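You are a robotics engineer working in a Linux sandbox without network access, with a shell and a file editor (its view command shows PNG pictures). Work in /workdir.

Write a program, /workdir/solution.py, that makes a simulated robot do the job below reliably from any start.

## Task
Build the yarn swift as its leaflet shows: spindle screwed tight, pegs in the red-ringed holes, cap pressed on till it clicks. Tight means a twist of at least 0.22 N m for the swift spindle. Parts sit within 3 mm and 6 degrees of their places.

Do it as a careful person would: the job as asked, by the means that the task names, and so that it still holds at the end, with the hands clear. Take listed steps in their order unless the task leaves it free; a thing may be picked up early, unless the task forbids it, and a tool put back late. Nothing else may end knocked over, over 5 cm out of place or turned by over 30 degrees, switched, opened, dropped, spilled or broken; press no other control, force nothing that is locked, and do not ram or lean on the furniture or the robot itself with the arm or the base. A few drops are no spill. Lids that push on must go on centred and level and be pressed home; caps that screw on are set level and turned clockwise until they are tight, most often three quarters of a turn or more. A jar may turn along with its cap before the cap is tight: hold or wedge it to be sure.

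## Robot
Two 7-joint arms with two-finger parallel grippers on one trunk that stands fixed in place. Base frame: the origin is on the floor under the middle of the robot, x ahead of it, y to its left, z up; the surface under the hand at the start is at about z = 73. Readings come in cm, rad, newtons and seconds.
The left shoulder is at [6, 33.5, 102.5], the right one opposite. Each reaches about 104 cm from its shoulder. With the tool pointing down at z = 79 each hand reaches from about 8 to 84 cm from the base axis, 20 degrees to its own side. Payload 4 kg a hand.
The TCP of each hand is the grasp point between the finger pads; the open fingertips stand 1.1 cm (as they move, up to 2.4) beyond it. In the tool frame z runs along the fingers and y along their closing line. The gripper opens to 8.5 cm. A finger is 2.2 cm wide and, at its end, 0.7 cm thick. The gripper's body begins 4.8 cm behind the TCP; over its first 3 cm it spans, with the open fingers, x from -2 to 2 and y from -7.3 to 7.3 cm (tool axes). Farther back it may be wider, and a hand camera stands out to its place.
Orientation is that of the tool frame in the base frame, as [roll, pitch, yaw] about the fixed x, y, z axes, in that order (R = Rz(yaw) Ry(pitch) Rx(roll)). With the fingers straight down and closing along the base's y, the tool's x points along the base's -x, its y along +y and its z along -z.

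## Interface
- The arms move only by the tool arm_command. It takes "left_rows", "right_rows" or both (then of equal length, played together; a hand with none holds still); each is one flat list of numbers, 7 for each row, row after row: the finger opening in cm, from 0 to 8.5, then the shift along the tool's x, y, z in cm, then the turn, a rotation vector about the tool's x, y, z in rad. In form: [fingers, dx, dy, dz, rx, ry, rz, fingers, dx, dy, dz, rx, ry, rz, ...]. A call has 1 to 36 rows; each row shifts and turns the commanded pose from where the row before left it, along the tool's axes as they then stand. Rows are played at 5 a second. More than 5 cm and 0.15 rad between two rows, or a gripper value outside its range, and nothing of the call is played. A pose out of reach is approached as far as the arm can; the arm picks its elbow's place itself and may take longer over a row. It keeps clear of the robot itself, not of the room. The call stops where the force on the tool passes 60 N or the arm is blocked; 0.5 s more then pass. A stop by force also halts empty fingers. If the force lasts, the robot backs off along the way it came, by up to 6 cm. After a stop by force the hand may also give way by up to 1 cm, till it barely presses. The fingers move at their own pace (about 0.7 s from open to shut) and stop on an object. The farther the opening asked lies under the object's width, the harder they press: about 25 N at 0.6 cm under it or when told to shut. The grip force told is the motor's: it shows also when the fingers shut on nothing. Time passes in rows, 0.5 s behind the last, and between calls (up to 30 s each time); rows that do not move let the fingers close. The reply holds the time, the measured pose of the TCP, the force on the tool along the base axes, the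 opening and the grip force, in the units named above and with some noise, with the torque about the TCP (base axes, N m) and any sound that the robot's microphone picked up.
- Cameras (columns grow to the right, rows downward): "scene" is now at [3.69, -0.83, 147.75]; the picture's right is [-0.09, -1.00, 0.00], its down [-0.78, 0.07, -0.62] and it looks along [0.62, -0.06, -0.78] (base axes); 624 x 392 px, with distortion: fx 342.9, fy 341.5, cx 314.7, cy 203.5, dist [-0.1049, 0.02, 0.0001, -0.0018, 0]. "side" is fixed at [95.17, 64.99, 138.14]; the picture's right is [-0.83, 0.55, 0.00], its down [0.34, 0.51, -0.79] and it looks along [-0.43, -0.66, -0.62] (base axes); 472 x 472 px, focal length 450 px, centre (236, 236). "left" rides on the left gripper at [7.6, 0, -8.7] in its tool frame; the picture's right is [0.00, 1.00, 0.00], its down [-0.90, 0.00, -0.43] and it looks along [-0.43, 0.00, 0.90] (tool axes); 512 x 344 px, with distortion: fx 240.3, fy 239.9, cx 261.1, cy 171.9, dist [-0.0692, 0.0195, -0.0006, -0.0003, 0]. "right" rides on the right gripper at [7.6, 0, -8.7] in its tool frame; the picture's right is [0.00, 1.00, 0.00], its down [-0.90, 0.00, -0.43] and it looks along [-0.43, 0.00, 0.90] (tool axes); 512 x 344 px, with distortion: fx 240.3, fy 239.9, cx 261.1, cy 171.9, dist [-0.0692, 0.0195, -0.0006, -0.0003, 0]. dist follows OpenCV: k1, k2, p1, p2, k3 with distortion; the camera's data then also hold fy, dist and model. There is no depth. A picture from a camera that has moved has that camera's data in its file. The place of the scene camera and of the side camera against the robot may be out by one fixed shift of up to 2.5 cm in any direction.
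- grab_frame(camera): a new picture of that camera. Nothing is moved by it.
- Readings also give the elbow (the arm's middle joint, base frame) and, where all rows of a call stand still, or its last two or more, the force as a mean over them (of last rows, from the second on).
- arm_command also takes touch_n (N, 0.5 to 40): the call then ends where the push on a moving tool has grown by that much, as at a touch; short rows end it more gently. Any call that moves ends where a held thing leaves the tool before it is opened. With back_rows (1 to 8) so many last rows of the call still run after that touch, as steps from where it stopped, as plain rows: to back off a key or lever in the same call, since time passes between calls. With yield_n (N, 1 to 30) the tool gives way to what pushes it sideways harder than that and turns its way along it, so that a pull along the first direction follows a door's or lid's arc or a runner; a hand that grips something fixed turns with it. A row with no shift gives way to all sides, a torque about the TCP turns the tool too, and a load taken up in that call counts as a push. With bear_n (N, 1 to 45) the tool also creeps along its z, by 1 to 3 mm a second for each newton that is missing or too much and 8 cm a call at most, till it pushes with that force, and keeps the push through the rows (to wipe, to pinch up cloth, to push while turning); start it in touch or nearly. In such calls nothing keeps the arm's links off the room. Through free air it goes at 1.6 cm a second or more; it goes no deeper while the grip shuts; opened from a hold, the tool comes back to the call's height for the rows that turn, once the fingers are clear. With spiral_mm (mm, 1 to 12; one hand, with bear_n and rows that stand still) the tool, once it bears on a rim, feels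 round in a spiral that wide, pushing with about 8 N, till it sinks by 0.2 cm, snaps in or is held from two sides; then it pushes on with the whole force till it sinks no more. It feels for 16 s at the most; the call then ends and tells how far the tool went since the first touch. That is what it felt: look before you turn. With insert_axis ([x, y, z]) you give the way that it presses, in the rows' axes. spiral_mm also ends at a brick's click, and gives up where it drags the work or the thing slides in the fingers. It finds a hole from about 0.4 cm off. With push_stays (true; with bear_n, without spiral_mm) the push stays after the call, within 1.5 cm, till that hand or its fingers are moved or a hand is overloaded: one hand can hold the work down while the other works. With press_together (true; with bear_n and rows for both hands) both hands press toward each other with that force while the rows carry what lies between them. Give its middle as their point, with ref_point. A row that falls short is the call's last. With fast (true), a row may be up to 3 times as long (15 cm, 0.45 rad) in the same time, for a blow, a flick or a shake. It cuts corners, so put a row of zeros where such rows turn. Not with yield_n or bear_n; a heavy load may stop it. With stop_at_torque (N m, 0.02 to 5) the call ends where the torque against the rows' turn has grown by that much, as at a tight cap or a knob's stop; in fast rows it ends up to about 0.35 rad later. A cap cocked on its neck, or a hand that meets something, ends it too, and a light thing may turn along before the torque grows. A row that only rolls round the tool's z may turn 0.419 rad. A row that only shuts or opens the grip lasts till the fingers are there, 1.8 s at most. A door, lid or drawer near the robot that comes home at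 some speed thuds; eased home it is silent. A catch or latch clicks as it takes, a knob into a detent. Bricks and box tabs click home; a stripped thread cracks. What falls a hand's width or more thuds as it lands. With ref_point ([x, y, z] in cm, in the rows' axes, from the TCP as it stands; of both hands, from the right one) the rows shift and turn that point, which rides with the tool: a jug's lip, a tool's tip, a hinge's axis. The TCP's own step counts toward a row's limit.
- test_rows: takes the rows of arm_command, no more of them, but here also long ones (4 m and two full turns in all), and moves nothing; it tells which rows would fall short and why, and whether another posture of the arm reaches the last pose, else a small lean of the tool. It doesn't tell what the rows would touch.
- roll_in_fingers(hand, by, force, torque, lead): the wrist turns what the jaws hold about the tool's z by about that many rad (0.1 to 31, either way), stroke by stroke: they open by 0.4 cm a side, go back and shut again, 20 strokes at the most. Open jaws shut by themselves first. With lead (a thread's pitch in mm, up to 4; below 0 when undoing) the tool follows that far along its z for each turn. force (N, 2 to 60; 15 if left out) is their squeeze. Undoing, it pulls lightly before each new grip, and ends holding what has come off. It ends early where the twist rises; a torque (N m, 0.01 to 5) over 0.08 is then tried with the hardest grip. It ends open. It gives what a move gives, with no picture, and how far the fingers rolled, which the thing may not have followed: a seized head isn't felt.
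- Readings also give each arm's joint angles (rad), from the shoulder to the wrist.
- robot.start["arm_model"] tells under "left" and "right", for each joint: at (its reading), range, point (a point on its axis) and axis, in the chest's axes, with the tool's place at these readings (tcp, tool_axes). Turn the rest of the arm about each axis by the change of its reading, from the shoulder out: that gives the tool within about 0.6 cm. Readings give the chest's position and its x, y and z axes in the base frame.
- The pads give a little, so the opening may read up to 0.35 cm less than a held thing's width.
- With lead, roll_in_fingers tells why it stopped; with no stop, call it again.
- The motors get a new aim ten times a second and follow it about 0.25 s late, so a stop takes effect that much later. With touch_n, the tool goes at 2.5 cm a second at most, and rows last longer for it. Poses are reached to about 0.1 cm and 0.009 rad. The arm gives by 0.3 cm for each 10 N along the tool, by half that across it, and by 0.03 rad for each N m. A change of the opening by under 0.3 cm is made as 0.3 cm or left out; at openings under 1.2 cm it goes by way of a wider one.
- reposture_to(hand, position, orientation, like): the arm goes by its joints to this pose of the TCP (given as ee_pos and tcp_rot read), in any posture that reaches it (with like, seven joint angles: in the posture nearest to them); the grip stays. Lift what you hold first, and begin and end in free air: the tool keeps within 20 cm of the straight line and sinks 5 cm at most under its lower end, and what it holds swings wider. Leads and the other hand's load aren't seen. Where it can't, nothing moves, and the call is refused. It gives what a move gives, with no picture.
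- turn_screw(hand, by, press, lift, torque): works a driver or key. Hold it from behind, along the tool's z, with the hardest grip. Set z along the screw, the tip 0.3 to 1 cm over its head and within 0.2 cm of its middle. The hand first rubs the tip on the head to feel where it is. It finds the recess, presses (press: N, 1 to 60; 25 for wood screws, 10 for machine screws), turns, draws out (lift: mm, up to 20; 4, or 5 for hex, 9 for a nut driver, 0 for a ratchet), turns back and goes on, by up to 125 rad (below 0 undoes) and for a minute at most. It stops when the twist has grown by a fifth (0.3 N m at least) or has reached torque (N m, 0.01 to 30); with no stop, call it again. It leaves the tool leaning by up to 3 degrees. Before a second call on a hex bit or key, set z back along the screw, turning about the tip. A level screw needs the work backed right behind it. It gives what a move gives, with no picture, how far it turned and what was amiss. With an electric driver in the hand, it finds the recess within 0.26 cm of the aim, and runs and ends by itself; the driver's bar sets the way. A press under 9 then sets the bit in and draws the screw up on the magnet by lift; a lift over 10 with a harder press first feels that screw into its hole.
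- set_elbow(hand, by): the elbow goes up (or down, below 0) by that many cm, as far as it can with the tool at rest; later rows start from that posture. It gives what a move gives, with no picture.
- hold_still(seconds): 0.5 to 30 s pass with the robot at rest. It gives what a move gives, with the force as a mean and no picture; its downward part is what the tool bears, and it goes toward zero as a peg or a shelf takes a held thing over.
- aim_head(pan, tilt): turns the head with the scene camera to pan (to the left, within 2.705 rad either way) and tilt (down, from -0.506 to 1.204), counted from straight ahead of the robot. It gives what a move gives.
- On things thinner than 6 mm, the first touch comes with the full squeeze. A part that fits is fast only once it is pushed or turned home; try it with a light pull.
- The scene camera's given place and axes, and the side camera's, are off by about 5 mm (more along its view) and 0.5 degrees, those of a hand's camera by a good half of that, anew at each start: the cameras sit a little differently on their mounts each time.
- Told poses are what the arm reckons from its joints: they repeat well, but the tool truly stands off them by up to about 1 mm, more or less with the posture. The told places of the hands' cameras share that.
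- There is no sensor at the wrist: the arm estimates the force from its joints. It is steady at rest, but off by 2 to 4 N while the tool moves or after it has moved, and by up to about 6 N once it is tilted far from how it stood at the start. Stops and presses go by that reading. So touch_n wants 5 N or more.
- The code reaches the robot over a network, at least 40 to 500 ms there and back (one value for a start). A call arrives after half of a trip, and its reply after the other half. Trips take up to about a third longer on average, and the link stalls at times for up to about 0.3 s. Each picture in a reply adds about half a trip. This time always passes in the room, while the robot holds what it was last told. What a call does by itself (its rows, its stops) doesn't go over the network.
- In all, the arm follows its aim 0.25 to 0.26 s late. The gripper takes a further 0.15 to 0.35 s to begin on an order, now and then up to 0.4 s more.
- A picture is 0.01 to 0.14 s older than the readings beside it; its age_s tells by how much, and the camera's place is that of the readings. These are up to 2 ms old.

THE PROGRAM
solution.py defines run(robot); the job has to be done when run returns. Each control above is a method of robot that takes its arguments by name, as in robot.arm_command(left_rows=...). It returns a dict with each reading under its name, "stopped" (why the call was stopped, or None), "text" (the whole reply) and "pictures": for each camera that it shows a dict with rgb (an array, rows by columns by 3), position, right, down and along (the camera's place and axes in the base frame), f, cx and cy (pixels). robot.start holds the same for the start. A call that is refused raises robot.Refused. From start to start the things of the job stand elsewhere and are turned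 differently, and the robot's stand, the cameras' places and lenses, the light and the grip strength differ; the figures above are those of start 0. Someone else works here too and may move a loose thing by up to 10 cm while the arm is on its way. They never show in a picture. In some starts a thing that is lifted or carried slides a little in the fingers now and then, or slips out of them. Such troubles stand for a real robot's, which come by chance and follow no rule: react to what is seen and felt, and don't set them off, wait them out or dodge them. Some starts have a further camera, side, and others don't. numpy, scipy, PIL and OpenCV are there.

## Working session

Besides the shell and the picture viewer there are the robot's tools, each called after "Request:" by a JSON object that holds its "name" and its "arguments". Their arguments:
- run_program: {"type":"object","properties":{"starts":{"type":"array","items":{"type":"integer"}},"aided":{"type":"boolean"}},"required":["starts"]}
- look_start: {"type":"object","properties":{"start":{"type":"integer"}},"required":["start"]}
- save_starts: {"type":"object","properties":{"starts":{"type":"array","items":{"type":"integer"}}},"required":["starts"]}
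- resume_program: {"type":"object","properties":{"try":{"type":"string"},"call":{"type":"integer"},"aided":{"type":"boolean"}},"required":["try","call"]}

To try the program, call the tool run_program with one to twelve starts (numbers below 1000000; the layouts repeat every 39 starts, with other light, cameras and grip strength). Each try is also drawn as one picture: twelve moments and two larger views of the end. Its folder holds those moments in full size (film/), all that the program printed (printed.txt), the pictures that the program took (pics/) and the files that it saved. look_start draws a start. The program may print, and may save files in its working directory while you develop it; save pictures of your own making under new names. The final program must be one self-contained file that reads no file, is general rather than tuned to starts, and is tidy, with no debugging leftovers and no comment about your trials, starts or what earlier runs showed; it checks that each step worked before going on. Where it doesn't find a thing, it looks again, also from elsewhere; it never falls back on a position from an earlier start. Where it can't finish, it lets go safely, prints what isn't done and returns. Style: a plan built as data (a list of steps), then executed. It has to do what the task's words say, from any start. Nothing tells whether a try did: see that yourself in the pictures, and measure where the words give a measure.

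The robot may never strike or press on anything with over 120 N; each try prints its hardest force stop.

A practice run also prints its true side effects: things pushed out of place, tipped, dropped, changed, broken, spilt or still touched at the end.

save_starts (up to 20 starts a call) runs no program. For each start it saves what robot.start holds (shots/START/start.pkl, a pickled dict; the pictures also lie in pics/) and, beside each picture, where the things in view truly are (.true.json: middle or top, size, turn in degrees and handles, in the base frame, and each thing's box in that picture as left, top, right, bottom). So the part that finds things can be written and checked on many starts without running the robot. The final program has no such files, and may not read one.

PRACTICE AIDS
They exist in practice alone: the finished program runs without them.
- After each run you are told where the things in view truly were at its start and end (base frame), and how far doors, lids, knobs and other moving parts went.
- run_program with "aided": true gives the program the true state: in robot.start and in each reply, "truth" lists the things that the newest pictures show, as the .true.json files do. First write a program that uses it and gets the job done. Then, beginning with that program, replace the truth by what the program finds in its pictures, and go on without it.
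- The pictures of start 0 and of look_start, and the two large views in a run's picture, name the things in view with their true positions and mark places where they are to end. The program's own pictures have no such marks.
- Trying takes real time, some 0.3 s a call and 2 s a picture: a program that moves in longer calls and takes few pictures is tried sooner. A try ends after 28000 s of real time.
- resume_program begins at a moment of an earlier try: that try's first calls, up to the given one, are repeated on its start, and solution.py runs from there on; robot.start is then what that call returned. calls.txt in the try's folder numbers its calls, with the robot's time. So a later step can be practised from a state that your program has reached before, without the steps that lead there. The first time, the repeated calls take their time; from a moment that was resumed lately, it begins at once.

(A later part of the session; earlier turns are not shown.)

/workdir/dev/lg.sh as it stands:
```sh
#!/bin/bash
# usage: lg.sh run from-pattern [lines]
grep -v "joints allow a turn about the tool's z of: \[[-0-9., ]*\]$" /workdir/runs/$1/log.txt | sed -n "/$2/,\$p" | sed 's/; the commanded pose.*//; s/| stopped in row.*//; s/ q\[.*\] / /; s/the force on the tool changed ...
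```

Request:
{"name": "run_program", "arguments": {"starts": [1,26,21,66,67,70,71,72,73,74,75,76]}}

```text
start 1: the program ran to its end; ended at 840 s after 293 calls; force stops 0; side effects: none; picture: runs/022_start1/film.png
truly, at the start (base frame, cm): swift foot middle [58.0, 9.1, 74.9], turned 73.0 degrees; short cross bar middle [57.2, 22.0, 74.9], turned 2.0 degrees; white nylon washer middle [50.5, 31.8, 74.9], turned -88.0 degrees; dark swift arm middle [40.8, 18.6, 74.7], turned -88.0 degrees; pale swift arm middle [42.0, -25.4, 74.7], turned -88.0 degrees; skein peg middle [57.0, -28.0, 78.9], turned -88.0 degrees; skein peg middle [57.3, -37.0, 78.9], turned -88.0 degrees; skein peg middle [65.0, -27.8, 78.9], turned -88.0 degrees; skein peg middle [65.3, -36.8, 78.9], turned -88.0 degrees; swift spindle middle [57.2, 32.8, 76.1], turned 146.0 degrees; red spindle cap middle [69.7, -12.5, 75.2], turned -104.0 degrees; green work board middle [65.4, -2.8, 74.4], turned -88.0 degrees; yarn swift leaflet middle [84.4, -2.3, 87.2], turned -88.0 degrees; red jumper middle [52.5, -62.4, 75.3], its own corners (two of the hem, then the upper outer ends) [[49.4, -56.2, 73.3], [61.4, -71.1, 73.3], [52.9, -69.6, 76.5], [49.7, -60.5, 73.1]], the middle of its top edge [58.8, -62.4, 73.4], 18% lying open
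truly, at the end (base frame, cm): swift foot middle [55.7, 12.4, 74.9], turned 0.0 degrees; short cross bar middle [55.7, 12.4, 74.9], turned 91.0 degrees; white nylon washer middle [55.7, 12.4, 79.5], turned -99.0 degrees; dark swift arm middle [55.7, 12.4, 80.5], turned -135.0 degrees; pale swift arm middle [55.7, 12.4, 80.5], turned -45.0 degrees; skein peg middle [65.7, 22.3, 84.7], turned -57.0 degrees; skein peg middle [45.8, 2.6, 84.7], turned -35.0 degrees; skein peg middle [45.8, 22.3, 84.7], turned -41.0 degrees; skein peg middle [65.7, 2.6, 84.7], turned -71.0 degrees; swift spindle middle [55.7, 12.4, 78.4], turned 40.0 degrees; red spindle cap middle [55.7, 12.4, 82.8], turned -85.0 degrees; red jumper middle [52.5, -62.4, 75.3], its own corners (two of the hem, then the upper outer ends) [[49.4, -56.2, 73.3], [61.4, -71.1, 73.3], [52.9, -69.6, 76.5], [49.7, -60.5, 73.1]], the middle of its top edge [58.8, -62.4, 73.4], 18% lying open
cap (fit): the right hand did not get there (stopped in row 9 (right hand): the held thing left the tool; the commanded pose is now the measured one)
sim time 839.9 calls 293

start 26: the program ran to its end; ended at 494 s after 185 calls; force stops 0; side effects: none; picture: runs/022_start26/film.png
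truly, at the start (base frame, cm): swift foot middle [57.0, -11.3, 74.9], turned -47.0 degrees; short cross bar middle [68.8, 13.4, 74.9], turned -124.0 degrees; white nylon washer middle [56.8, 28.2, 74.9], turned -91.0 degrees; dark swift arm middle [46.6, 15.4, 74.7], turned -91.0 degrees; pale swift arm middle [45.9, -28.6, 74.7], turned -91.0 degrees; skein peg middle [60.9, -31.9, 78.9], turned -91.0 degrees; skein peg middle [60.8, -40.9, 78.9], turned -91.0 degrees; skein peg middle [68.9, -32.0, 78.9], turned -91.0 degrees; skein peg middle [68.8, -41.0, 78.9], turned -91.0 degrees; swift spindle middle [71.7, 30.7, 76.0], turned -75.0 degrees; red spindle cap middle [66.0, -23.4, 75.2], turned -117.0 degrees; red jumper middle [57.5, -67.5, 75.3], its own corners (two of the hem, then the upper outer ends) [[54.4, -61.2, 73.3], [66.4, -76.1, 73.3], [57.9, -74.6, 76.5], [54.7, -65.5, 73.1]], the middle of its top edge [63.8, -67.4, 73.4], 18% lying open; green work board middle [70.3, -7.0, 74.4], turned -91.0 degrees
truly, at the end (base frame, cm): swift foot middle [53.1, -16.7, 75.8], turned -121.0 degrees; short cross bar middle [53.1, -16.7, 75.9], turned 149.0 degrees; white nylon washer middle [56.8, 28.2, 74.9], turned -91.0 degrees; dark swift arm middle [46.6, 15.4, 74.7], turned -91.0 degrees; pale swift arm middle [45.9, -28.6, 74.7], turned -91.0 degrees; skein peg middle [60.9, -31.9, 78.9], turned -91.0 degrees; skein peg middle [60.8, -40.9, 78.9], turned -91.0 degrees; skein peg middle [68.9, -32.0, 78.9], turned -91.0 degrees; skein peg middle [68.8, -41.0, 78.9], turned -91.0 degrees; swift spindle middle [53.6, -16.7, 79.9], turned 99.0 degrees; red spindle cap middle [66.0, -23.4, 75.2], turned -117.0 degrees; red jumper middle [57.5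, -67.5, 75.3], its own corners (two of the hem, then the upper outer ends) [[54.4, -61.2, 73.3], [66.4, -76.1, 73.3], [57.9, -74.6, 76.5], [54.7, -65.5, 73.1]], the middle of its top edge [63.8, -67.4, 73.4], 18% lying open
spindle (fit): the foot is not where it was
spindle (fit): the foot does not show anywhere
spindle (fit): the foot does not show anywhere
spindle (fit): the foot does not show anywhere
spindle (fit): the foot does not show anywhere
spindle (fit): the foot does not show anywhere
spindle (fit): the foot does not show anywhere
Not done Step(action='fit', part='spindle')
sim time 493.6 calls 185

start 21: the program ran to its end; ended at 809 s after 328 calls; force stops 0; side effects: none; picture: runs/022_start21/film.png
truly, at the start (base frame, cm): swift foot middle [66.8, -2.8, 74.9], turned 145.0 degrees; short cross bar middle [70.4, 35.3, 74.9], turned 177.0 degrees; white nylon washer middle [64.5, 28.0, 74.9], turned -90.0 degrees; dark swift arm middle [54.5, 15.0, 74.7], turned -90.0 degrees; pale swift arm middle [53.0, -35.4, 74.7], turned 83.0 degrees; skein peg middle [69.5, -32.0, 78.9], turned -90.0 degrees; skein peg middle [69.5, -41.0, 78.9], turned -90.0 degrees; skein peg middle [77.5, -32.0, 78.9], turned -90.0 degrees; skein peg middle [77.5, -41.0, 78.9], turned -90.0 degrees; swift spindle middle [67.6, 19.4, 76.0], turned 2.0 degrees; red spindle cap middle [60.5, -25.5, 75.2], turned -65.0 degrees; red jumper middle [67.5, -67.5, 75.3], its own corners (two of the hem, then the upper outer ends) [[64.4, -61.2, 73.3], [76.4, -76.1, 73.3], [67.9, -74.6, 76.5], [64.7, -65.5, 73.1]], the middle of its top edge [73.8, -67.4, 73.4], 18% lying open
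truly, at the end (base frame, cm): swift foot middle [63.1, -9.8, 74.9], turned 89.0 degrees; short cross bar middle [63.1, -9.8, 74.9], turned -180.0 degrees; white nylon washer middle [63.0, -9.8, 79.5], turned -114.0 degrees; dark swift arm middle [63.1, -9.8, 80.5], turned -46.0 degrees; pale swift arm middle [63.1, -9.9, 80.5], turned 44.0 degrees; skein peg middle [72.9, -19.9, 84.7], turned -90.0 degrees; skein peg middle [53.3, 0.2, 84.7], turned -45.0 degrees; skein peg middle [73.1, 0.0, 84.7], turned -76.0 degrees; skein peg middle [53.1, -19.7, 84.7], turned -63.0 degrees; swift spindle middle [63.1, -9.8, 78.4], turned 169.0 degrees; red spindle cap middle [63.1, -9.8, 82.9], turned -65.0 degrees; red jumper middle [67.5, -67.5, 75.3], its own corners (two of the hem, then the upper outer ends) [[64.4, -61.2, 73.3], [76.4, -76.1, 73.3], [67.9, -74.6, 76.5], [64.7, -65.5, 73.1]], the middle of its top edge [73.8, -67.4, 73.4], 18% lying open
spindle (fit): the left hand did not get there (stopped in row 8 (left hand): the held thing left the tool; the commanded pose is now the measured one)
spindle (fit): the left hand did not get there (stopped in row 12 (left hand): the held thing left the tool; the commanded pose is now the measured one)
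pale arm (fit): the pale arm did not come up (stopped in row 5 (right hand): the held thing left the tool; the commanded pose is now the measured one)
sim time 808.5 calls 328

start 66: the program ran to its end; ended at 343 s after 87 calls; force stops 0; side effects: none; picture: runs/022_start66/film.png
truly, at the start (base frame, cm): swift foot middle [74.0, 14.1, 74.9], turned -44.0 degrees; short cross bar middle [67.2, 27.2, 74.9], turned 1.0 degrees; white nylon washer middle [60.6, 37.1, 74.9], turned -89.0 degrees; dark swift arm middle [50.7, 24.0, 74.7], turned -89.0 degrees; pale swift arm middle [49.5, -24.6, 74.7], turned -86.0 degrees; skein peg middle [66.4, -22.8, 78.9], turned -89.0 degrees; skein peg middle [66.5, -31.8, 78.9], turned -89.0 degrees; skein peg middle [74.4, -22.7, 78.9], turned -89.0 degrees; skein peg middle [74.5, -31.7, 78.9], turned -89.0 degrees; swift spindle middle [78.3, 35.6, 76.0], turned 100.0 degrees; red spindle cap middle [61.5, -19.7, 75.2], turned 170.0 degrees; green work board middle [75.0, 2.3, 74.4], turned -89.0 degrees
truly, at the end (base frame, cm): swift foot middle [74.0, 14.1, 74.9], turned -44.0 degrees; short cross bar middle [67.2, 27.2, 74.9], turned 1.0 degrees; white nylon washer middle [60.6, 37.1, 74.9], turned -89.0 degrees; dark swift arm middle [50.7, 24.0, 74.7], turned -89.0 degrees; pale swift arm middle [49.5, -24.6, 74.7], turned -86.0 degrees; skein peg middle [66.4, -22.8, 78.9], turned -89.0 degrees; skein peg middle [66.5, -31.8, 78.9], turned -89.0 degrees; skein peg middle [74.4, -22.7, 78.9], turned -89.0 degrees; skein peg middle [74.5, -31.7, 78.9], turned -89.0 degrees; swift spindle middle [78.3, 35.6, 76.0], turned 100.0 degrees; red spindle cap middle [61.5, -19.7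, 75.2], turned 170.0 degrees; red jumper middle [62.5, -57.4, 75.3], its own corners (two of the hem, then the upper outer ends) [[59.4, -51.2, 73.3], [71.4, -66.1, 73.3], [62.9, -64.6, 76.5], [59.7, -55.5, 73.1]], the middle of its top edge [68.8, -57.4, 73.4], 18% lying open
foot (set out): the foot is not where it was
foot (set out): the foot is not where it was
foot (set out): the foot is not where it was
foot (set out): the dark arm does not show anywhere
foot (set out): the foot is not where it was
foot (set out): the foot is not where it was
foot (set out): the foot is not where it was
Not done Step(action='set_out', part='foot')
sim time 343.3 calls 87

start 67: the program ran to its end; ended at 699 s after 278 calls; force stops 0; side effects: none; picture: runs/022_start67/film.png
truly, at the start (base frame, cm): swift foot middle [57.0, 11.0, 74.9], turned -4.0 degrees; short cross bar middle [56.1, 24.7, 74.9], turned -171.0 degrees; white nylon washer middle [46.4, 36.2, 74.9], turned -91.0 degrees; dark swift arm middle [36.1, 23.4, 74.7], turned -91.0 degrees; pale swift arm middle [35.0, -20.6, 74.7], turned -91.0 degrees; skein peg middle [50.0, -23.9, 78.9], turned -91.0 degrees; skein peg middle [49.7, -32.9, 78.9], turned -91.0 degrees; skein peg middle [58.0, -24.1, 78.9], turned -91.0 degrees; skein peg middle [57.7, -33.1, 78.9], turned -91.0 degrees; swift spindle middle [59.2, 32.3, 76.0], turned -15.0 degrees; red spindle cap middle [55.8, -15.5, 75.2], turned -152.0 degrees; green work board middle [59.6, 0.8, 74.4], turned -91.0 degrees; yarn swift leaflet middle [78.6, 0.4, 87.2], turned -91.0 degrees; red jumper middle [47.5, -57.4, 75.3], its own corners (two of the hem, then the upper outer ends) [[44.4, -51.2, 73.3], [56.4,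 -66.1, 73.3], [47.9, -64.6, 76.5], [44.7, -55.5, 73.1]], the middle of its top edge [53.8, -57.4, 73.4], 18% lying open
truly, at the end (base frame, cm): swift foot middle [50.0, 4.6, 74.9], turned -92.0 degrees; short cross bar middle [50.0, 4.7, 74.9], turned 178.0 degrees; white nylon washer middle [50.0, 4.6, 79.5], turned -120.0 degrees; dark swift arm middle [49.9, 4.6, 80.5], turned -47.0 degrees; pale swift arm middle [49.9, 4.6, 80.5], turned -136.0 degrees; skein peg middle [40.3, 14.8, 84.7], turned -46.0 degrees; skein peg middle [59.5, -5.5, 84.7], turned -62.0 degrees; skein peg middle [39.8, -5.1, 84.7], turned -58.0 degrees; skein peg middle [60.0, 14.4, 84.7], turned -77.0 degrees; swift spindle middle [50.0, 4.6, 78.4], turned -33.0 degrees; red spindle cap middle [50.0, 4.6, 82.9], turned -145.0 degrees; red jumper middle [47.5, -57.4, 75.3], its own corners (two of the hem, then the upper outer ends) [[44.4, -51.2, 73.3], [56.4, -66.1, 73.3], [47.9, -64.6, 76.5], [44.7, -55.5, 73.1]], the middle of its top edge [53.8, -57.4, 73.4], 18% lying open
sim time 698.9 calls 278

start 70: the program ran to its end; ended at 835 s after 343 calls; force stops 0; side effects: none; picture: runs/022_start70/film.png
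truly, at the start (base frame, cm): swift foot middle [61.4, -12.2, 74.9], turned 65.0 degrees; short cross bar middle [73.8, 13.2, 74.9], turned 122.0 degrees; white nylon washer middle [63.1, 27.6, 74.9], turned -90.0 degrees; dark swift arm middle [53.0, 14.7, 74.7], turned -90.0 degrees; pale swift arm middle [48.7, -31.2, 74.7], turned -91.0 degrees; skein peg middle [67.6, -32.4, 78.9], turned -90.0 degrees; skein peg middle [67.6, -41.4, 78.9], turned -90.0 degrees; skein peg middle [75.6, -32.5, 78.9], turned -90.0 degrees; skein peg middle [75.6, -41.5, 78.9], turned -90.0 degrees; swift spindle middle [76.3, 29.3, 76.0], turned -99.0 degrees; red spindle cap middle [71.9, -36.9, 75.2], turned 62.0 degrees; red jumper middle [62.5, -67.5, 75.3], its own corners (two of the hem, then the upper outer ends) [[59.4, -61.2, 73.3], [71.4, -76.1, 73.3], [62.9, -74.6, 76.5], [59.7, -65.5, 73.1]], the middle of its top edge [68.8, -67.4, 73.4], 18% lying open; green work board middle [76.8, -7.5, 74.4], turned -90.0 degrees
truly, at the end (base frame, cm): swift foot middle [64.2, -9.8, 74.9], turned 90.0 degrees; short cross bar middle [64.2, -9.8, 74.9], turned 180.0 degrees; white nylon washer middle [64.2, -9.8, 79.5], turned -107.0 degrees; dark swift arm middle [64.2, -9.8, 80.5], turned -46.0 degrees; pale swift arm middle [64.2, -9.8, 80.5], turned -136.0 degrees; skein peg middle [54.5, 0.2, 84.7], turned -60.0 degrees; skein peg middle [74.0, -19.8, 84.7], turned -71.0 degrees; skein peg middle [54.2, -19.6, 84.7], turned -60.0 degrees; skein peg middle [74.2, -0.1, 84.7], turned -71.0 degrees; swift spindle middle [64.2, -9.8, 78.4], turned 105.0 degrees; red spindle cap middle [64.2, -9.8, 82.8], turned 96.0 degrees; red jumper middle [62.5, -67.5, 75.3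], its own corners (two of the hem, then the upper outer ends) [[59.4, -61.2, 73.3], [71.4, -76.1, 73.3], [62.9, -74.6, 76.5], [59.7, -65.5, 73.1]], the middle of its top edge [68.8, -67.4, 73.4], 18% lying open
pale arm (fit): the pale arm did not go in
sim time 834.4 calls 343

start 71: the program ran to its end; ended at 435 s after 166 calls; force stops 0; side effects: none; picture: runs/022_start71/film.png
truly, at the start (base frame, cm): swift foot middle [64.9, 4.8, 74.9], turned 4.0 degrees; short cross bar middle [66.4, 24.7, 74.9], turned -44.0 degrees; white nylon washer middle [59.5, 38.0, 74.9], turned -90.0 degrees; dark swift arm middle [49.5, 25.0, 74.7], turned -90.0 degrees; pale swift arm middle [49.5, -19.0, 74.7], turned -90.0 degrees; skein peg middle [64.5, -22.0, 78.9], turned -90.0 degrees; skein peg middle [64.5, -31.0, 78.9], turned -90.0 degrees; skein peg middle [72.5, -22.0, 78.9], turned -90.0 degrees; skein peg middle [72.5, -31.0, 78.9], turned -90.0 degrees; swift spindle middle [71.6, 44.5, 76.0], turned 2.0 degrees; red spindle cap middle [54.7, -14.6, 75.2], turned 129.0 degrees; green work board middle [73.5, 3.0, 74.4], turned -90.0 degrees; yarn swift leaflet middle [92.6, 3.0, 87.2], turned -90.0 degrees
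truly, at the end (base frame, cm): swift foot middle [64.1, 6.8, 74.9], turned 89.0 degrees; short cross bar middle [64.1, 7.1, 75.4], turned -1.0 degrees; white nylon washer middle [59.5, 38.0, 74.9], turned -90.0 degrees; dark swift arm middle [49.5, 25.0, 74.7], turned -90.0 degrees; pale swift arm middle [49.5, -19.0, 74.7], turned -90.0 degrees; skein peg middle [64.5, -22.0, 78.9], turned -90.0 degrees; skein peg middle [64.5, -31.0, 78.9], turned -90.0 degrees; skein peg middle [72.5, -22.0, 78.9], turned -90.0 degrees; skein peg middle [72.5, -31.0, 78.9], turned -90.0 degrees; swift spindle middle [71.6, 44.5, 76.0], turned 2.0 degrees; red spindle cap middle [54.7, -14.6, 75.2], turned 129.0 degrees; red jumper middle [62.5, -57.4, 75.3], its own corners (two of the hem, then the upper outer ends) [[59.4, -51.2, 73.3], [71.4, -66.1, 73.3], [62.9, -64.6, 76.5], [59.7, -55.5, 73.1]], the middle of its top edge [68.8, -57.4, 73.4], 18% lying open
cross bar (fit): the left hand did not get there (stopped in row 11 (left hand): the held thing left the tool; the commanded pose is now the measured one)
cross bar (fit): the fingers did not close on the cross bar
cross bar (fit): the cross bar does not show anywhere
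cross bar (fit): the cross bar does not show anywhere
cross bar (fit): the cross bar does not show anywhere
cross bar (fit): the cross bar does not show anywhere
cross bar (fit): the cross bar does not show anywhere
Not done Step(action='fit', part='cross bar')
sim time 435.4 calls 166

start 72: the program ran to its end; ended at 839 s after 344 calls; force stops 0; side effects: none; picture: runs/022_start72/film.png
truly, at the start (base frame, cm): swift foot middle [73.9, 9.1, 74.9], turned 96.0 degrees; short cross bar middle [65.3, 30.7, 74.9], turned -4.0 degrees; white nylon washer middle [56.7, 37.0, 74.9], turned -91.0 degrees; dark swift arm middle [46.5, 24.2, 74.7], turned -91.0 degrees; pale swift arm middle [47.9, -18.0, 74.7], turned 84.0 degrees; skein peg middle [60.5, -23.1, 78.9], turned -91.0 degrees; skein peg middle [60.3, -32.1, 78.9], turned -91.0 degrees; skein peg middle [68.5, -23.3, 78.9], turned -91.0 degrees; skein peg middle [68.3, -32.3, 78.9], turned -91.0 degrees; swift spindle middle [65.4, 41.6, 76.0], turned -115.0 degrees; red spindle cap middle [57.5, -8.4, 75.2], turned -29.0 degrees; red jumper middle [57.5, -57.4, 75.3], its own corners (two of the hem, then the upper outer ends) [[54.4, -51.2, 73.3], [66.4, -66.1, 73.3], [57.9, -64.6, 76.5], [54.7, -55.5, 73.1]], the middle of its top edge [63.8, -57.4, 73.4], 18% lying open; green work board middle [70.0, 1.7, 74.4], turned -91.0 degrees
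truly, at the end (base frame, cm): swift foot middle [60.5, 6.7, 74.9], turned 89.0 degrees; short cross bar middle [60.5, 6.7, 74.9], turned -1.0 degrees; white nylon washer middle [60.5, 6.7, 79.5], turned -106.0 degrees; dark swift arm middle [60.5, 6.7, 80.5], turned -44.0 degrees; pale swift arm middle [60.5, 6.7, 80.5], turned 45.0 degrees; skein peg middle [50.5, 16.5, 84.7], turned -74.0 degrees; skein peg middle [70.5, -3.1, 84.7], turned -89.0 degrees; skein peg middle [50.7, -3.3, 84.7], turned -74.0 degrees; skein peg middle [70.3, 16.7, 84.7], turned -78.0 degrees; swift spindle middle [60.5, 6.7, 78.4], turned 119.0 degrees; red spindle cap middle [60.5, 6.7, 82.8], turned -13.0 degrees; red jumper middle [57.5, -57.4, 75.3], its own corners (two of the hem, then the upper outer ends) [[54.4, -51.2, 73.3], [66.4, -66.1, 73.3], [57.9, -64.6, 76.5], [54.7, -55.5, 73.1]], the middle of its top edge [63.8, -57.4, 73.4], 18% lying open
peg 1 (fit): the peg 1 did not go in
sim time 839.4 calls 344

start 73: the program ran to its end; ended at 715 s after 285 calls; force stops 0; side effects: none; picture: runs/022_start73/film.png
truly, at the start (base frame, cm): swift foot middle [54.7, 2.0, 74.9], turned -64.0 degrees; short cross bar middle [67.5, 23.6, 74.9], turned -76.0 degrees; white nylon washer middle [50.9, 27.5, 74.9], turned -92.0 degrees; dark swift arm middle [40.5, 14.8, 74.7], turned -92.0 degrees; pale swift arm middle [39.2, -29.2, 74.7], turned -92.0 degrees; skein peg middle [54.1, -32.6, 78.9], turned -92.0 degrees; skein peg middle [53.8, -41.6, 78.9], turned -92.0 degrees; skein peg middle [62.1, -32.8, 78.9], turned -92.0 degrees; skein peg middle [61.8, -41.8, 78.9], turned -92.0 degrees; swift spindle middle [57.7, 27.7, 76.2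], turned -173.0 degrees; red spindle cap middle [65.3, -24.5, 75.2], turned 151.0 degrees; green work board middle [63.8, -7.9, 74.4], turned -92.0 degrees; red jumper middle [52.5, -67.5, 75.3], its own corners (two of the hem, then the upper outer ends) [[49.4, -61.2, 73.3], [61.4, -76.1, 73.3], [52.9, -74.6, 76.5], [49.7, -65.5, 73.1]], the middle of its top edge [58.8, -67.4, 73.4], 18% lying open; yarn swift leaflet middle [82.9, -8.4, 87.2], turned -92.0 degrees
truly, at the end (base frame, cm): swift foot middle [54.4, -2.7, 74.9], turned -91.0 degrees; short cross bar middle [54.4, -2.7, 74.9], turned 178.0 degrees; white nylon washer middle [54.5, -2.7, 79.5], turned -109.0 degrees; dark swift arm middle [54.5, -2.7, 80.5], turned -46.0 degrees; pale swift arm middle [54.5, -2.7, 80.5], turned -136.0 degrees; skein peg middle [44.8, 7.3, 84.7], turned -46.0 degrees; skein peg middle [64.2, -12.8, 84.7], turned -64.0 degrees; skein peg middle [44.4, -12.5, 84.7], turned -61.0 degrees; skein peg middle [64.5, 7.0, 84.7], turned -65.0 degrees; swift spindle middle [54.4, -2.7, 78.4], turned -127.0 degrees; red spindle cap middle [54.4, -2.7, 82.8], turned 179.0 degrees; red jumper middle [52.5, -67.5, 75.3], its own corners (two of the hem, then the upper outer ends) [[49.4, -61.2, 73.3], [61.4, -76.1, 73.3], [52.9, -74.6, 76.5], [49.7, -65.5, 73.1]], the middle of its top edge [58.8, -67.4, 73.4], 18% lying open
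foot (set out): the foot is not where it was
sim time 714.5 calls 285

start 74: the program ran to its end; ended at 786 s after 291 calls; force stops 0; side effects: none; picture: runs/022_start74/film.png
truly, at the start (base frame, cm): swift foot middle [54.5, 2.4, 74.9], turned 168.0 degrees; short cross bar middle [62.3, 21.5, 74.9], turned 40.0 degrees; white nylon washer middle [51.4, 32.6, 74.9], turned -89.0 degrees; dark swift arm middle [41.5, 19.5, 74.7], turned -89.0 degrees; pale swift arm middle [42.7, -28.5, 74.7], turned -77.0 degrees; skein peg middle [56.9, -27.4, 78.9], turned -89.0 degrees; skein peg middle [57.0, -36.4, 78.9], turned -89.0 degrees; skein peg middle [64.9, -27.3, 78.9], turned -89.0 degrees; skein peg middle [65.0, -36.3, 78.9], turned -89.0 degrees; swift spindle middle [64.2, 36.9, 76.0], turned -176.0 degrees; red spindle cap middle [64.1, -17.7, 75.2], turned 78.0 degrees; green work board middle [65.7, -2.3, 74.4], turned -89.0 degrees; yarn swift leaflet middle [84.8, -2.1, 87.2], turned -89.0 degrees; red jumper middle [52.5, -62.4, 75.3], its own corners (two of the hem, then the upper outer ends) [[49.4, -56.2, 73.3], [61.4, -71.1, 73.3], [52.9, -69.6, 76.5], [49.7, -60.5, 73.1]], the middle of its top edge [58.8, -62.4, 73.4], 18% lying open
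truly, at the end (base frame, cm): swift foot middle [53.2, -3.5, 74.9], turned 106.0 degrees; short cross bar middle [53.1, -3.4, 74.9], turned 16.0 degrees; white nylon washer middle [53.2, -3.5, 79.5], turned -125.0 degrees; dark swift arm middle [53.2, -3.5, 80.5], turned -29.0 degrees; pale swift arm middle [53.2, -3.5, 80.5], turned -120.0 degrees; skein peg middle [65.3, -10.3, 84.7], turned -89.0 degrees; skein peg middle [41.0, 3.5, 84.7], turned -32.0 degrees; skein peg middle [60.1, 8.7, 84.7], turned -57.0 degrees; skein peg middle [46.2, -15.6, 84.7], turned -67.0 degrees; swift spindle middle [53.2, -3.5, 78.4], turned -144.0 degrees; red spindle cap middle [53.2, -3.5, 82.8], turned 93.0 degrees; red jumper middle [52.5, -62.4, 75.3], its own corners (two of the hem, then the upper outer ends) [[49.4, -56.2, 73.3], [61.4, -71.1, 73.3], [52.9, -69.6, 76.5], [49.7, -60.5, 73.1]], the middle of its top edge [58.8, -62.4, 73.4], 18% lying open
sim time 786.2 calls 291

start 75: the program ran to its end; ended at 829 s after 319 calls; force stops 0; side effects: none; picture: runs/022_start75/film.png
truly, at the start (base frame, cm): swift foot middle [69.6, -12.6, 74.9], turned 102.0 degrees; short cross bar middle [67.0, 16.7, 74.9], turned -3.0 degrees; white nylon washer middle [61.0, 27.0, 74.9], turned -93.0 degrees; dark swift arm middle [50.4, 14.5, 74.7], turned -93.0 degrees; pale swift arm middle [48.1, -29.4, 74.7], turned -93.0 degrees; skein peg middle [62.9, -33.2, 78.9], turned -93.0 degrees; skein peg middle [62.5, -42.2, 78.9], turned -93.0 degrees; skein peg middle [70.9, -33.6, 78.9], turned -93.0 degrees; skein peg middle [70.5, -42.6, 78.9], turned -93.0 degrees; swift spindle middle [78.4, 25.4, 76.0], turned 31.0 degrees; red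 spindle cap middle [76.1, -44.1, 75.2], turned 126.0 degrees; red jumper middle [57.5, -67.5, 75.3], its own corners (two of the hem, then the upper outer ends) [[54.4, -61.2, 73.3], [66.4, -76.1, 73.3], [57.9, -74.6, 76.5], [54.7, -65.5, 73.1]], the middle of its top edge [63.8, -67.4, 73.4], 18% lying open
truly, at the end (base frame, cm): swift foot middle [64.2, -3.3, 74.9], turned 87.0 degrees; short cross bar middle [64.1, -3.3, 74.9], turned -3.0 degrees; white nylon washer middle [64.2, -3.3, 79.5], turned -114.0 degrees; dark swift arm middle [64.1, -3.3, 80.5], turned -48.0 degrees; pale swift arm middle [64.1, -3.3, 80.5], turned -138.0 degrees; skein peg middle [73.5, -13.7, 84.7], turned -93.0 degrees; skein peg middle [54.8, 7.2, 84.7], turned -48.0 degrees; skein peg middle [74.5, 6.1, 84.7], turned -78.0 degrees; skein peg middle [53.8, -12.7, 84.7], turned -44.0 degrees; swift spindle middle [64.2, -3.3, 78.4], turned -139.0 degrees; red spindle cap middle [64.2, -3.3, 82.8], turned 177.0 degrees; red jumper middle [57.5, -67.5, 75.3], its own corners (two of the hem, then the upper outer ends) [[54.4, -61.2, 73.3], [66.4, -76.1, 73.3], [57.9, -74.6, 76.5], [54.7, -65.5, 73.1]], the middle of its top edge [63.8, -67.4, 73.4], 18% lying open
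spindle (fit): the left hand did not get there (stopped in row 7 (left hand): the held thing left the tool; the commanded pose is now the measured one)
spindle (fit): the spindle did not come up (stopped in row 5 (right hand): the held thing left the tool; the commanded pose is now the measured one)
sim time 828.5 calls 319

start 76: the program ran to its end; ended at 716 s after 272 calls; force stops 0; side effects: none; picture: runs/022_start76/film.png
truly, at the start (base frame, cm): swift foot middle [67.2, 5.5, 74.9], turned -16.0 degrees; short cross bar middle [69.2, 25.6, 74.9], turned 0.0 degrees; white nylon washer middle [61.2, 36.7, 74.9], turned -96.0 degrees; dark swift arm middle [49.9, 24.8, 74.7], turned -96.0 degrees; pale swift arm middle [47.3, -23.4, 74.7], turned 83.0 degrees; skein peg middle [60.1, -23.5, 78.9], turned -96.0 degrees; skein peg middle [59.2, -32.4, 78.9], turned -96.0 degrees; skein peg middle [68.1, -24.3, 78.9], turned -96.0 degrees; skein peg middle [67.2, -33.2, 78.9], turned -96.0 degrees; swift spindle middle [70.4, 32.4, 76.1], turned -101.0 degrees; red spindle cap middle [64.8, -10.4, 75.2], turned -142.0 degrees; green work board middle [71.6, 0.5, 74.4], turned -96.0 degrees; yarn swift leaflet middle [90.6, -1.4, 87.2], turned -96.0 degrees; red jumper middle [57.5, -57.4, 75.3], its own corners (two of the hem, then the upper outer ends) [[54.4, -51.2, 73.3], [66.4, -66.1, 73.3], [57.9, -64.6, 76.5], [54.7, -55.5, 73.1]], the middle of its top edge [63.8, -57.4, 73.4], 18% lying open
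truly, at the end (base frame, cm): swift foot middle [62.4, 6.3, 74.9], turned -97.0 degrees; short cross bar middle [62.3, 6.3, 74.9], turned -7.0 degrees; white nylon washer middle [62.4, 6.3, 79.5], turned -115.0 degrees; dark swift arm middle [62.4, 6.3, 80.5], turned -52.0 degrees; pale swift arm middle [62.4, 6.3, 80.5], turned 38.0 degrees; skein peg middle [53.7, 17.3, 84.7], turned -66.0 degrees; skein peg middle [71.0, -4.7, 84.7], turned -85.0 degrees; skein peg middle [51.4, -2.4, 84.7], turned -67.0 degrees; skein peg middle [73.3, 15.0, 84.7], turned -79.0 degrees; swift spindle middle [62.4, 6.3, 78.4], turned -133.0 degrees; red spindle cap middle [62.4, 6.3, 82.9], turned -142.0 degrees; red jumper middle [57.5, -57.4, 75.3], its own corners (two of the hem, then the upper outer ends) [[54.4, -51.2, 73.3], [66.4, -66.1, 73.3], [57.9, -64.6, 76.5], [54.7, -55.5, 73.1]], the middle of its top edge [63.8, -57.4, 73.4], 18% lying open
sim time 716.1 calls 272
```

```bash
cd /workdir; bash dev/lg.sh 022_start26 "^fit spindle" 75
```

```text
fit spindle
set_aside spindle 
pick spindle [left cost 2.9 open 5.2]
  #49 t137.2 l n20  p[71.22, 31.73, 81.98] w5.2 F[-0.9, -0.6, 1.6] M[0.39, -0.36, 0.08] 
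locate spindle 
     fit7 locate [-0.307 -0.308  0.    -0.    -0.     0.021] spin:78/122
turns_out_reversed spindle 
     fit8 turns_out_reversed [-0.002 -0.     0.    -0.    -0.    -0.   ] spin:78/122
     fit9 turns_out_reversed [-0.006  0.001  0.    -0.    -0.    -0.002] spin:67/132
  #51 t139.0 l n2  p[70.9, 31.38, 81.15] w5.2 F[-0.5, 0.1, 2.3] M[0.23, -0.14, -0.01]  
  #52 t141.8 l n10 {'touch_n': 8} p[70.94, 31.32, 77.21] w5.24 F[-2.2, 0.6, 4.2] M[0.17, -0.13, -0.03] 
  #53 t143.7 l n1  p[70.91, 31.37, 77.23] w4.11 F[-1.9, -0.3, 3.8] M[0.37, -0.19, 0.11]  
  #54 t145.5 l n5  p[70.99, 31.28, 80.13] w4.11 F[-1.7, 1.1, 0.6] M[0.1, -0.33, 0.07]  
set_down left 
  #55 t148.1 l n9  p[62.75, 22.33, 79.23] w4.11 F[1.1, -0.1, -0.5] M[0.15, 0.06, -0.03] 
  #56 t151.4 l n13 {'touch_n': 6} p[62.8, 22.38, 77.25] w4.11 F[-1.8, 1.4, 3.6] M[0.16, -0.38, 0.09] stopped in row 12: TOUCH
let_go left
  #57 t152.8 l n1  p[62.8, 22.39, 77.26] w5.24 F[-1.9, 1.5, 3.3] M[0.16, -0.39, 0.1]  
  #58 t154.8 l n6  p[62.71, 22.38, 82.16] w5.24 F[-2.0, 0.4, -0.6] M[0.0, -0.36, 0.08]  
pick spindle [right cost 3.4 open 6.4]
park left
  #59 t160.8 l n24  p[43.08, 46.13, 99.78] w5.24 F[-0.4, -0.8, -0.6] M[0.12, -0.15, -0.01] 
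  #60 t164.6 r n15  p[62.64, 21.01, 81.81] w6.43 F[-2.0, 3.4, -0.3] M[-0.25, -0.39, -0.34] 
locate spindle 
     fit10 locate [ 0.247  0.082  0.     0.    -0.     0.006] spin:77/127
turns_out_reversed spindle 
     fit11 turns_out_reversed [ 0.001  0.     0.     0.    -0.     0.   ] spin:77/127
     fit12 turns_out_reversed [ 0.003 -0.005  0.    -0.     0.    -0.002] spin:63/123
  #62 t166.4 r n2  p[62.96, 21.04, 80.69] w6.43 F[-1.4, 2.5, 0.6] M[-0.18, -0.26, -0.33]  
  #63 t169.2 r n10 {'touch_n': 8} p[63.01, 21.04, 76.8] w6.43 F[-2.1, 2.4, -1.7] M[0.03, -0.36, -0.26] 
  #64 t171.3 r n1  p[63.0, 21.05, 76.82] w4.11 F[-1.7, 2.5, -1.3] M[-0.02, -0.33, -0.23]  
  #65 t173.1 r n5  p[62.97, 21.08, 79.79] w4.11 F[-0.6, 1.7, -2.4] M[0.15, -0.22, -0.24]  
  #66 t177.3 r n17  p[60.41, -6.76, 82.01] w4.11 F[0.3, -0.7, 0.3] M[0.28, 0.33, 0.26] 
watch left 
lower right  
compare spindle     
     fit13 compare [-0.068 -0.004 -0.001  0.001  0.003 -0.001] [ 0.198  0.136  0.027 -0.     0.    -0.001] [ 0.008  0.006  0.    -0.     0.     0.003] [-0.    -0.     0.061  0.    -0.    -0.   ] spin:69/112 foot:88/103 cros:143/15
  #68 t179.7 r n3  p[60.43, -7.01, 80.9] w4.11 F[1.0, 2.6, -0.5] M[-0.22, 0.33, 0.13]  
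compare spindle     
     fit14 compare [-0.001  0.008  0.001 -0.     0.017  0.   ] [ 0.013 -0.012  0.035  0.001  0.    -0.   ] [ 0.012  0.012  0.    -0.    -0.     0.003] [0.    0.    0.001 0.    0.    0.   ] spin:94/138 foot:74/91 cros:139/150
  #70 t181.6 r n2  p[60.44, -7.0, 80.91] w4.11 F[0.8, 2.2, -0.8] M[-0.22, 0.29, 0.22]  
  #71 t182.7 r n2  p[60.47, -7.08, 81.02] w4.11 F[0.1, 2.3, -0.7] M[-0.15, 0.27, 0.24]  
  #72 t183.9 r n2  p[60.46, -7.05, 80.83] w4.11 F[-0.6, 1.9, -0.4] M[0.0, 0.2, 0.36]  
  #73 t186.7 r n11 {'touch_n': 6} p[60.44, -7.0, 79.93] w4.11 F[0.5, 0.6, 1.3] M[0.14, 0.37, 0.27] stopped in row 10: TOUCH
  #74 t188.5 r n5 {'touch_n': 12} p[60.45, -7.0, 79.93] w4.11 F[-2.2, -0.2, 10.9] M[0.08, 0.49, 0.29]  
  #75 t190.3 r n5  p[60.37, -7.03, 80.69] w4.11 F[0.2, 0.3, -1.7] M[0.13, 0.33, 0.2]  
lower right  
compare spindle     
     fit15 compare [ 0.223 -0.013  0.43  -0.001  0.042  0.002] [-0.061 -0.68   0.073 -0.001  0.    -0.018] [-0.005  0.     0.     0.     0.     0.009] [-0.    -0.     0.031  0.     0.     0.   ] spin:69/118 foot:7/96 cros:38/141
  SETBACK in compare: the foot is not where it was
  SETBACK in lower: the foot is not where it was
  SETBACK in fit: the foot is not where it was
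recover spindle
  #77 t192.3 l n1  p[43.09, 46.13, 99.77] w6.73 F[-0.1, -0.2, -0.8] M[0.18, -0.05, 0.07]  
  #78 t194.3 r n6  p[60.35, -7.02, 85.74] w4.11 F[0.9, 1.7, -3.0] M[-0.14, 0.16, -0.05]  
search  
watch left   
  #79 t199.7 l n15  p[66.39, 12.67, 88.34] w8.53 F[-0.7, 1.1, 1.1] M[0.13, -0.23, 0.02] 
find_again foot 
locate foot 
     fit16 locate [ 0.415 -0.232  0.009 -0.    -0.    -0.008] [ 0.002 -0.002  0.    -0.    -0.    -0.   ] foot:16/101 cros:49/154
park left
  #81 t205.7 l n15  p[42.96, 45.97, 99.69] w8.53 F[-1.8, -0.8, 1.0] M[0.15, -0.34, 0.03] 
  #82 t206.9 l n1  p[42.95, 45.98, 99.69] w8.53 F[-1.8, -0.9, 1.0] M[0.16, -0.35, 0.08]  
find_again foot 
locate foot 
     fit17 locate [ 0.415 -0.232  0.009 -0.    -0.    -0.008] [ 0.002 -0.002  0.    -0.    -0.    -0.   ] foot:16/101 cros:49/154 foot:0/0 cros:0/0
  #84 t209.7 l n1  p[42.95, 45.99, 99.69] w8.53 F[-1.8, -0.9, 1.1] M[0.17, -0.34, 0.04]  
find_again foot 
locate foot 
     fit18 locate [ 0.415 -0.232  0.009 -0.    -0.    -0.008] [ 0.002 -0.002  0.    -0.    -0.    -0.   ] foot:16/101 cros:49/154 foot:0/0 cros:0/0 foot:0/0 cros:0/0
  #86 t212.4 l n1  p[42.96, 45.98, 99.69] w8.53 F[-1.8, -0.8, 1.1] M[0.15, -0.34, 0.05]  
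find_again foot 
locate foot 
     fit19 locate [ 0.415 -0.232  0.009 -0.    -0.    -0.008] [ 0.002 -0.002  0.    -0.    -0.    -0.   ] foot:16/101 cros:49/154 foot:0/0 cros:0/0 foot:0/0 cros:0/0 foot:0/0 cros:0/0
```

View /workdir/runs/022_start26/film.png

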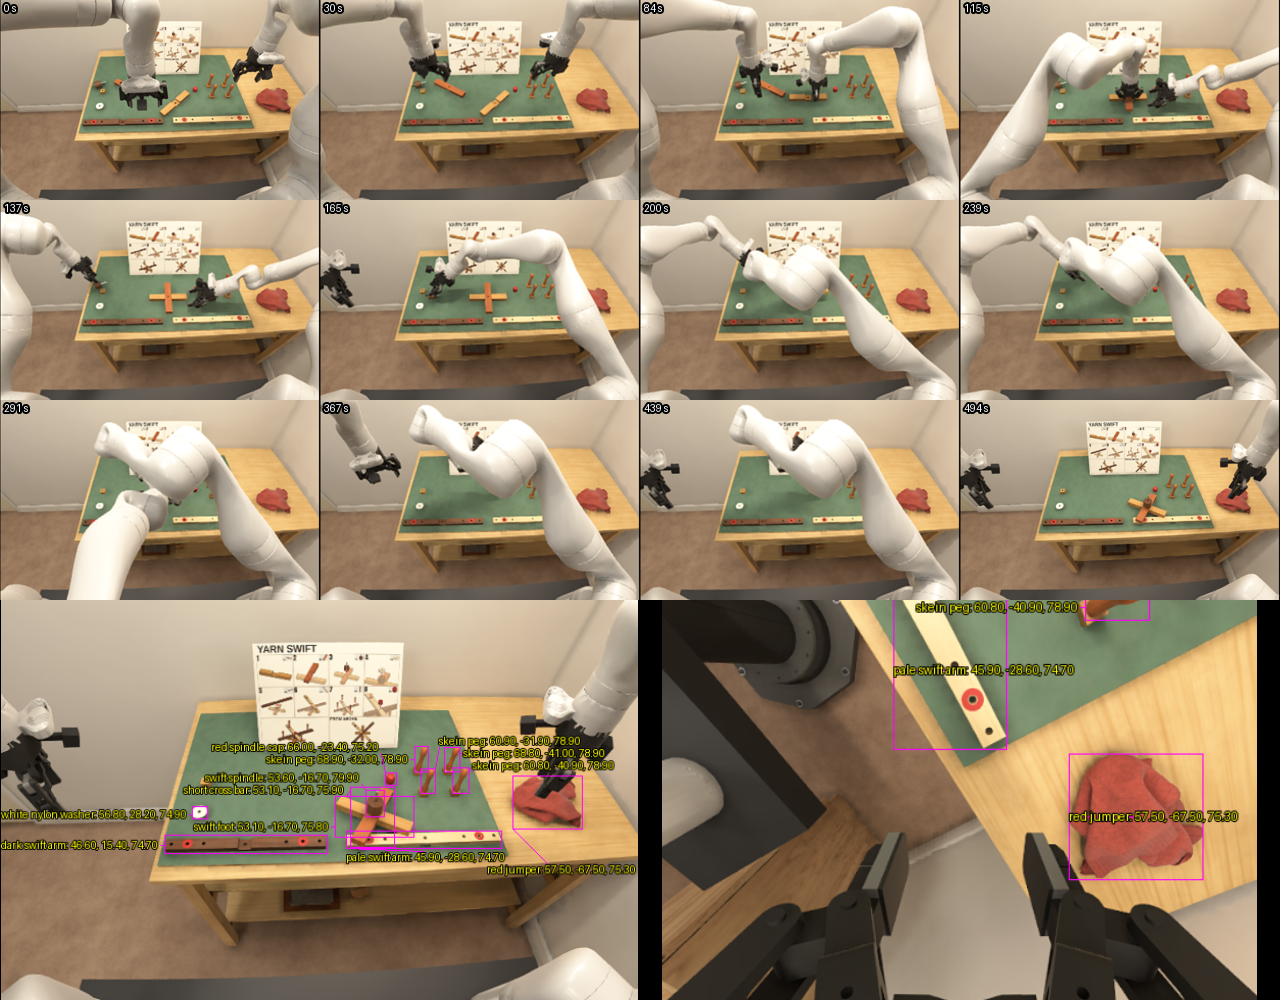

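```bash
cd /workdir && for f in runs/01[6-8]_*/log.txt runs/022*/log.txt; do grep -A1 "^watch" $f | grep -B1 "^lower" | grep -c "^watch" | sed "s|^|$f |"; done | grep -v " 0$"; grep -n "#66 " runs/022_start26/log.txt; echo; bash dev/lg.sh 022_start66 "^=== look_round" 48; echo; bash dev/lg.sh 022_start71 "^fit cross bar" 60
```

```text
runs/017_start15/log.txt 1
runs/017_start17/log.txt 1
runs/017_start19/log.txt 1
runs/022_start21/log.txt 1
runs/022_start26/log.txt 1
runs/022_start70/log.txt 1
runs/022_start74/log.txt 1
148:  #66 t177.3 arm_com r n17  p[60.41, -6.76, 82.01] w4.11 F[0.3, -0.7, 0.3] M[0.28, 0.33, 0.26] q[1.0, 1.1, 0.4, 1.1, 0.4, 1.2, 1.1] 

=== look_round parts at call 13
      board      [74.75  2.37 73.88]  0.9
      pale arm   [ 49.34 -24.62  73.88]  94.3
      foot       [74.12 13.95 73.88]  136.2
      cross bar  [67.18 27.32 73.88]  0.8
      peg 1      [ 66.24 -22.82  75.48]  -0.2
      peg 2      [ 66.35 -31.83  75.48]  6.5
      peg 3      [ 74.24 -22.71  75.48]  3.6
      peg 4      [ 74.37 -31.73  75.48]  4.4
      washer     [60.48 37.43 74.68]  -1.2
      spindle    [78.83 33.42 75.93] [-0.06  1.   -0.  ] -96.7
      cap        [ 61.37 -19.67  73.88]  3.6
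set_out foot
search 
park left
  #14 t49.5 l n12  p[42.94, 45.92, 99.93] w8.52 F[1.1, -1.3, 0.6] M[0.25, -0.08, 0.05] 
park right
  #15 t52.8 r n13  p[43.02, -46.04, 99.87] w8.52 F[1.2, 0.7, 1.4] M[0.0, 0.27, 0.04] 
  #16 t56.1 l n13  p[62.4, 24.26, 100.86] w8.52 F[0.2, -1.3, -0.2] M[0.14, 0.08, 0.01] 
  #16 t56.1 r n13  p[63.21, -19.78, 100.71] w8.52 F[-0.3, 1.3, 0.9] M[-0.09, 0.05, 0.1] 
find_again dark arm 
pick foot [left cost 0.1 open 5.6]
  #19 t67.4 l n13  p[71.66, 16.26, 81.45] w5.64 F[0.8, -0.1, -0.7] M[-0.04, 0.18, 0.03] 
locate foot 
     fit1 locate [-0.37   0.368  0.     0.     0.     0.011] foot:82/156
  SETBACK in pick: the foot is not where it was
  SETBACK in set_out: the foot is not where it was
recover foot
  #21 t69.0 l n1  p[71.66, 16.26, 81.47] w7.12 F[0.4, -0.3, -0.3] M[-0.01, 0.12, 0.03]  
  #22 t70.8 l n6  p[71.64, 16.19, 86.43] w7.12 F[0.4, 0.1, 0.4] M[0.06, 0.08, -0.16]  
search  
watch left   
  #23 t73.2 l n6  p[71.64, 16.2, 86.42] w8.52 F[0.3, 0.2, 0.3] M[0.05, 0.07, -0.17]  
find_again foot 
locate foot 
     fit2 locate [-0.307  0.262  0.     0.     0.    -0.003] foot:109/161
set_out foot
pick foot [left cost 1.1 open 5.6]
  #25 t82.7 l n7  p[71.39, 16.62, 81.46] w5.64 F[0.7, -1.1, 1.5] M[0.15, 0.0, 0.07]  
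locate foot 
     fit3 locate [-0.052  0.068  0.     0.     0.     0.015] foot:82/155
  SETBACK in pick: the foot is not where it was
  SETBACK in set_out: the foot is not where it was
recover foot
  #27 t84.2 l n1  p[71.38, 16.62, 81.44] w7.12 F[0.5, -0.9, 1.4] M[0.14, -0.05, 0.08]  
  #28 t86.0 l n6  p[71.42, 16.62, 86.53] w7.12 F[-0.8, -0.9, 1.0] M[0.12, -0.23, 0.03]  
search  
watch left   

fit cross bar
pick cross bar [left cost 1.0 open 5.6]
  #25 t72.5 l n11  p[63.14, 27.74, 81.5] w5.63 F[1.1, -2.0, 1.2] M[0.37, 0.16, 0.05] 
locate cross bar 
     fit3 locate [-0.009 -0.018 -0.    -0.    -0.    -0.   ] cros:107/114
  #27 t73.8 l n2  p[63.17, 27.6, 80.42] w5.63 F[-0.3, -0.7, -0.4] M[0.2, -0.23, 0.05]  
  #28 t76.4 l n10 {'touch_n': 8} p[63.12, 27.64, 76.39] w5.63 F[2.1, -0.5, 0.3] M[0.16, 0.3, 0.3] 
  #29 t78.4 l n1  p[63.13, 27.64, 76.42] w3.39 F[1.8, -1.3, 0.2] M[0.26, 0.19, 0.17]  
  #30 t80.0 l n5  p[63.18, 27.65, 79.4] w3.39 F[2.5, -2.6, -1.3] M[0.56, 0.31, -0.12]  
  #31 t83.0 l n11  p[59.63, 6.27, 79.14] w2.6 F[1.8, -3.0, 1.6] M[0.3, 0.14, 0.19] stopped in row 11: the held thing left the tool
  SETBACK in travel: the left hand did not get there (stopped in row 11: the held thing left the tool
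  SETBACK in fit: the left hand did not get there (stopped in row 11: the held thing left the tool
recover cross bar
  #32 t84.3 l n1  p[59.63, 6.31, 79.14] w4.09 F[2.3, -2.3, 0.2] M[0.22, 0.18, 0.06]  
  #33 t86.1 l n6  p[59.65, 6.3, 84.11] w4.09 F[1.4, -2.5, -1.7] M[0.39, 0.13, 0.01]  
  #34 t87.9 r n6  p[57.35, -19.15, 95.91] w8.51 F[0.4, 1.3, 0.1] M[-0.33, 0.1, -0.11]  
search  
watch left   
  #35 t90.9 l n6  p[59.64, 6.3, 84.08] w8.51 F[1.4, -2.5, -1.7] M[0.39, 0.13, 0.01]  
find_again foot 
locate foot 
     fit4 locate [-0.087  0.065 -0.132 -0.     0.    -0.01 ] foot:93/155
find_again cross bar 
compare cross bar    
     fit5 compare [ 0.108 -0.302  0.009  0.028  0.007 -0.004] [-0.    -0.01  -0.124  0.001 -0.     0.   ] cros:86/120 foot:87/114
fit cross bar
set_aside cross bar 
pick cross bar [right cost 0.9 open 5.6]
park left
  #37 t100.1 l n16  p[43.0, 46.04, 99.82] w8.51 F[1.5, -2.2, -0.2] M[0.23, 0.31, -0.03] 
  #38 t104.6 r n16  p[59.49, 7.15, 81.46] w5.63 F[0.1, 2.2, -0.5] M[-0.4, 0.09, 0.04] 
locate cross bar 
     fit6 locate [-0.063  0.125 -0.     0.    -0.    -0.004] cros:73/115
  #40 t105.8 r n2  p[59.43, 7.23, 80.42] w5.63 F[-0.5, 0.4, 0.5] M[-0.14, -0.09, 0.0]  
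  #41 t108.4 r n10 {'touch_n': 8} p[59.44, 7.18, 76.46] w5.6 F[-1.5, 0.8, 1.0] M[-0.13, -0.15, 0.14] 
  #42 t109.8 r n1  p[59.43, 7.23, 76.48] w3.84 F[-1.5, 0.4, -0.3] M[-0.14, -0.15, 0.09]  
  SETBACK in pick: the fingers did not close on the cross bar
  SETBACK in set_aside: the fingers did not close on the cross bar
  SETBACK in fit: the fingers did not close on the cross bar
recover cross bar
  #43 t111.2 r n1  p[59.42, 7.23, 76.48] w5.32 F[-1.3, 0.8, -0.3] M[-0.14, -0.15, 0.1]  
  #44 t113.2 r n6  p[59.4, 7.24, 81.44] w5.32 F[1.6, 1.6, -0.3] M[-0.35, 0.16, 0.07]  
search  
watch left   
  #45 t116.6 l n13  p[55.42, 21.6, 83.82] w8.51 F[0.7, -0.1, 1.3] M[0.06, 0.14, 0.0] 
find_again foot 
locate foot 
     fit7 locate [ 0.031  0.107  0.01  -0.    -0.    -0.001] foot:47/53
find_again cross bar 
locate cross bar 
     fit8 locate [ 0.192  0.759 -0.    -0.     0.     0.003] cros:54/142
park left
  #47 t121.0 l n13  p[43.04, 46.08, 99.82] w8.51 F[0.7, -2.6, -0.6] M[0.38, -0.14, 0.01] 
park right
  #48 t125.7 r n19  p[42.79, -46.05, 99.68] w5.32 F[1.3, 0.8, 1.8] M[-0.15, 0.27, 0.07] 
  #49 t129.6 l n13  p[61.45, 24.93, 100.82] w8.51 F[0.1, -0.7, 0.7] M[0.22, -0.13, 0.16] 
  #49 t129.6 r n13  p[61.38, -18.93, 100.97] w8.51 F[-0.4, 1.8, 1.9] M[-0.34, 0.02, 0.0] 
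find_again cross bar 
locate cross bar 
     fit9 locate [ 0.19   0.761 -0.    -0.     0.     0.003] cros:54/142 cros:7/20 cros:0/0
```

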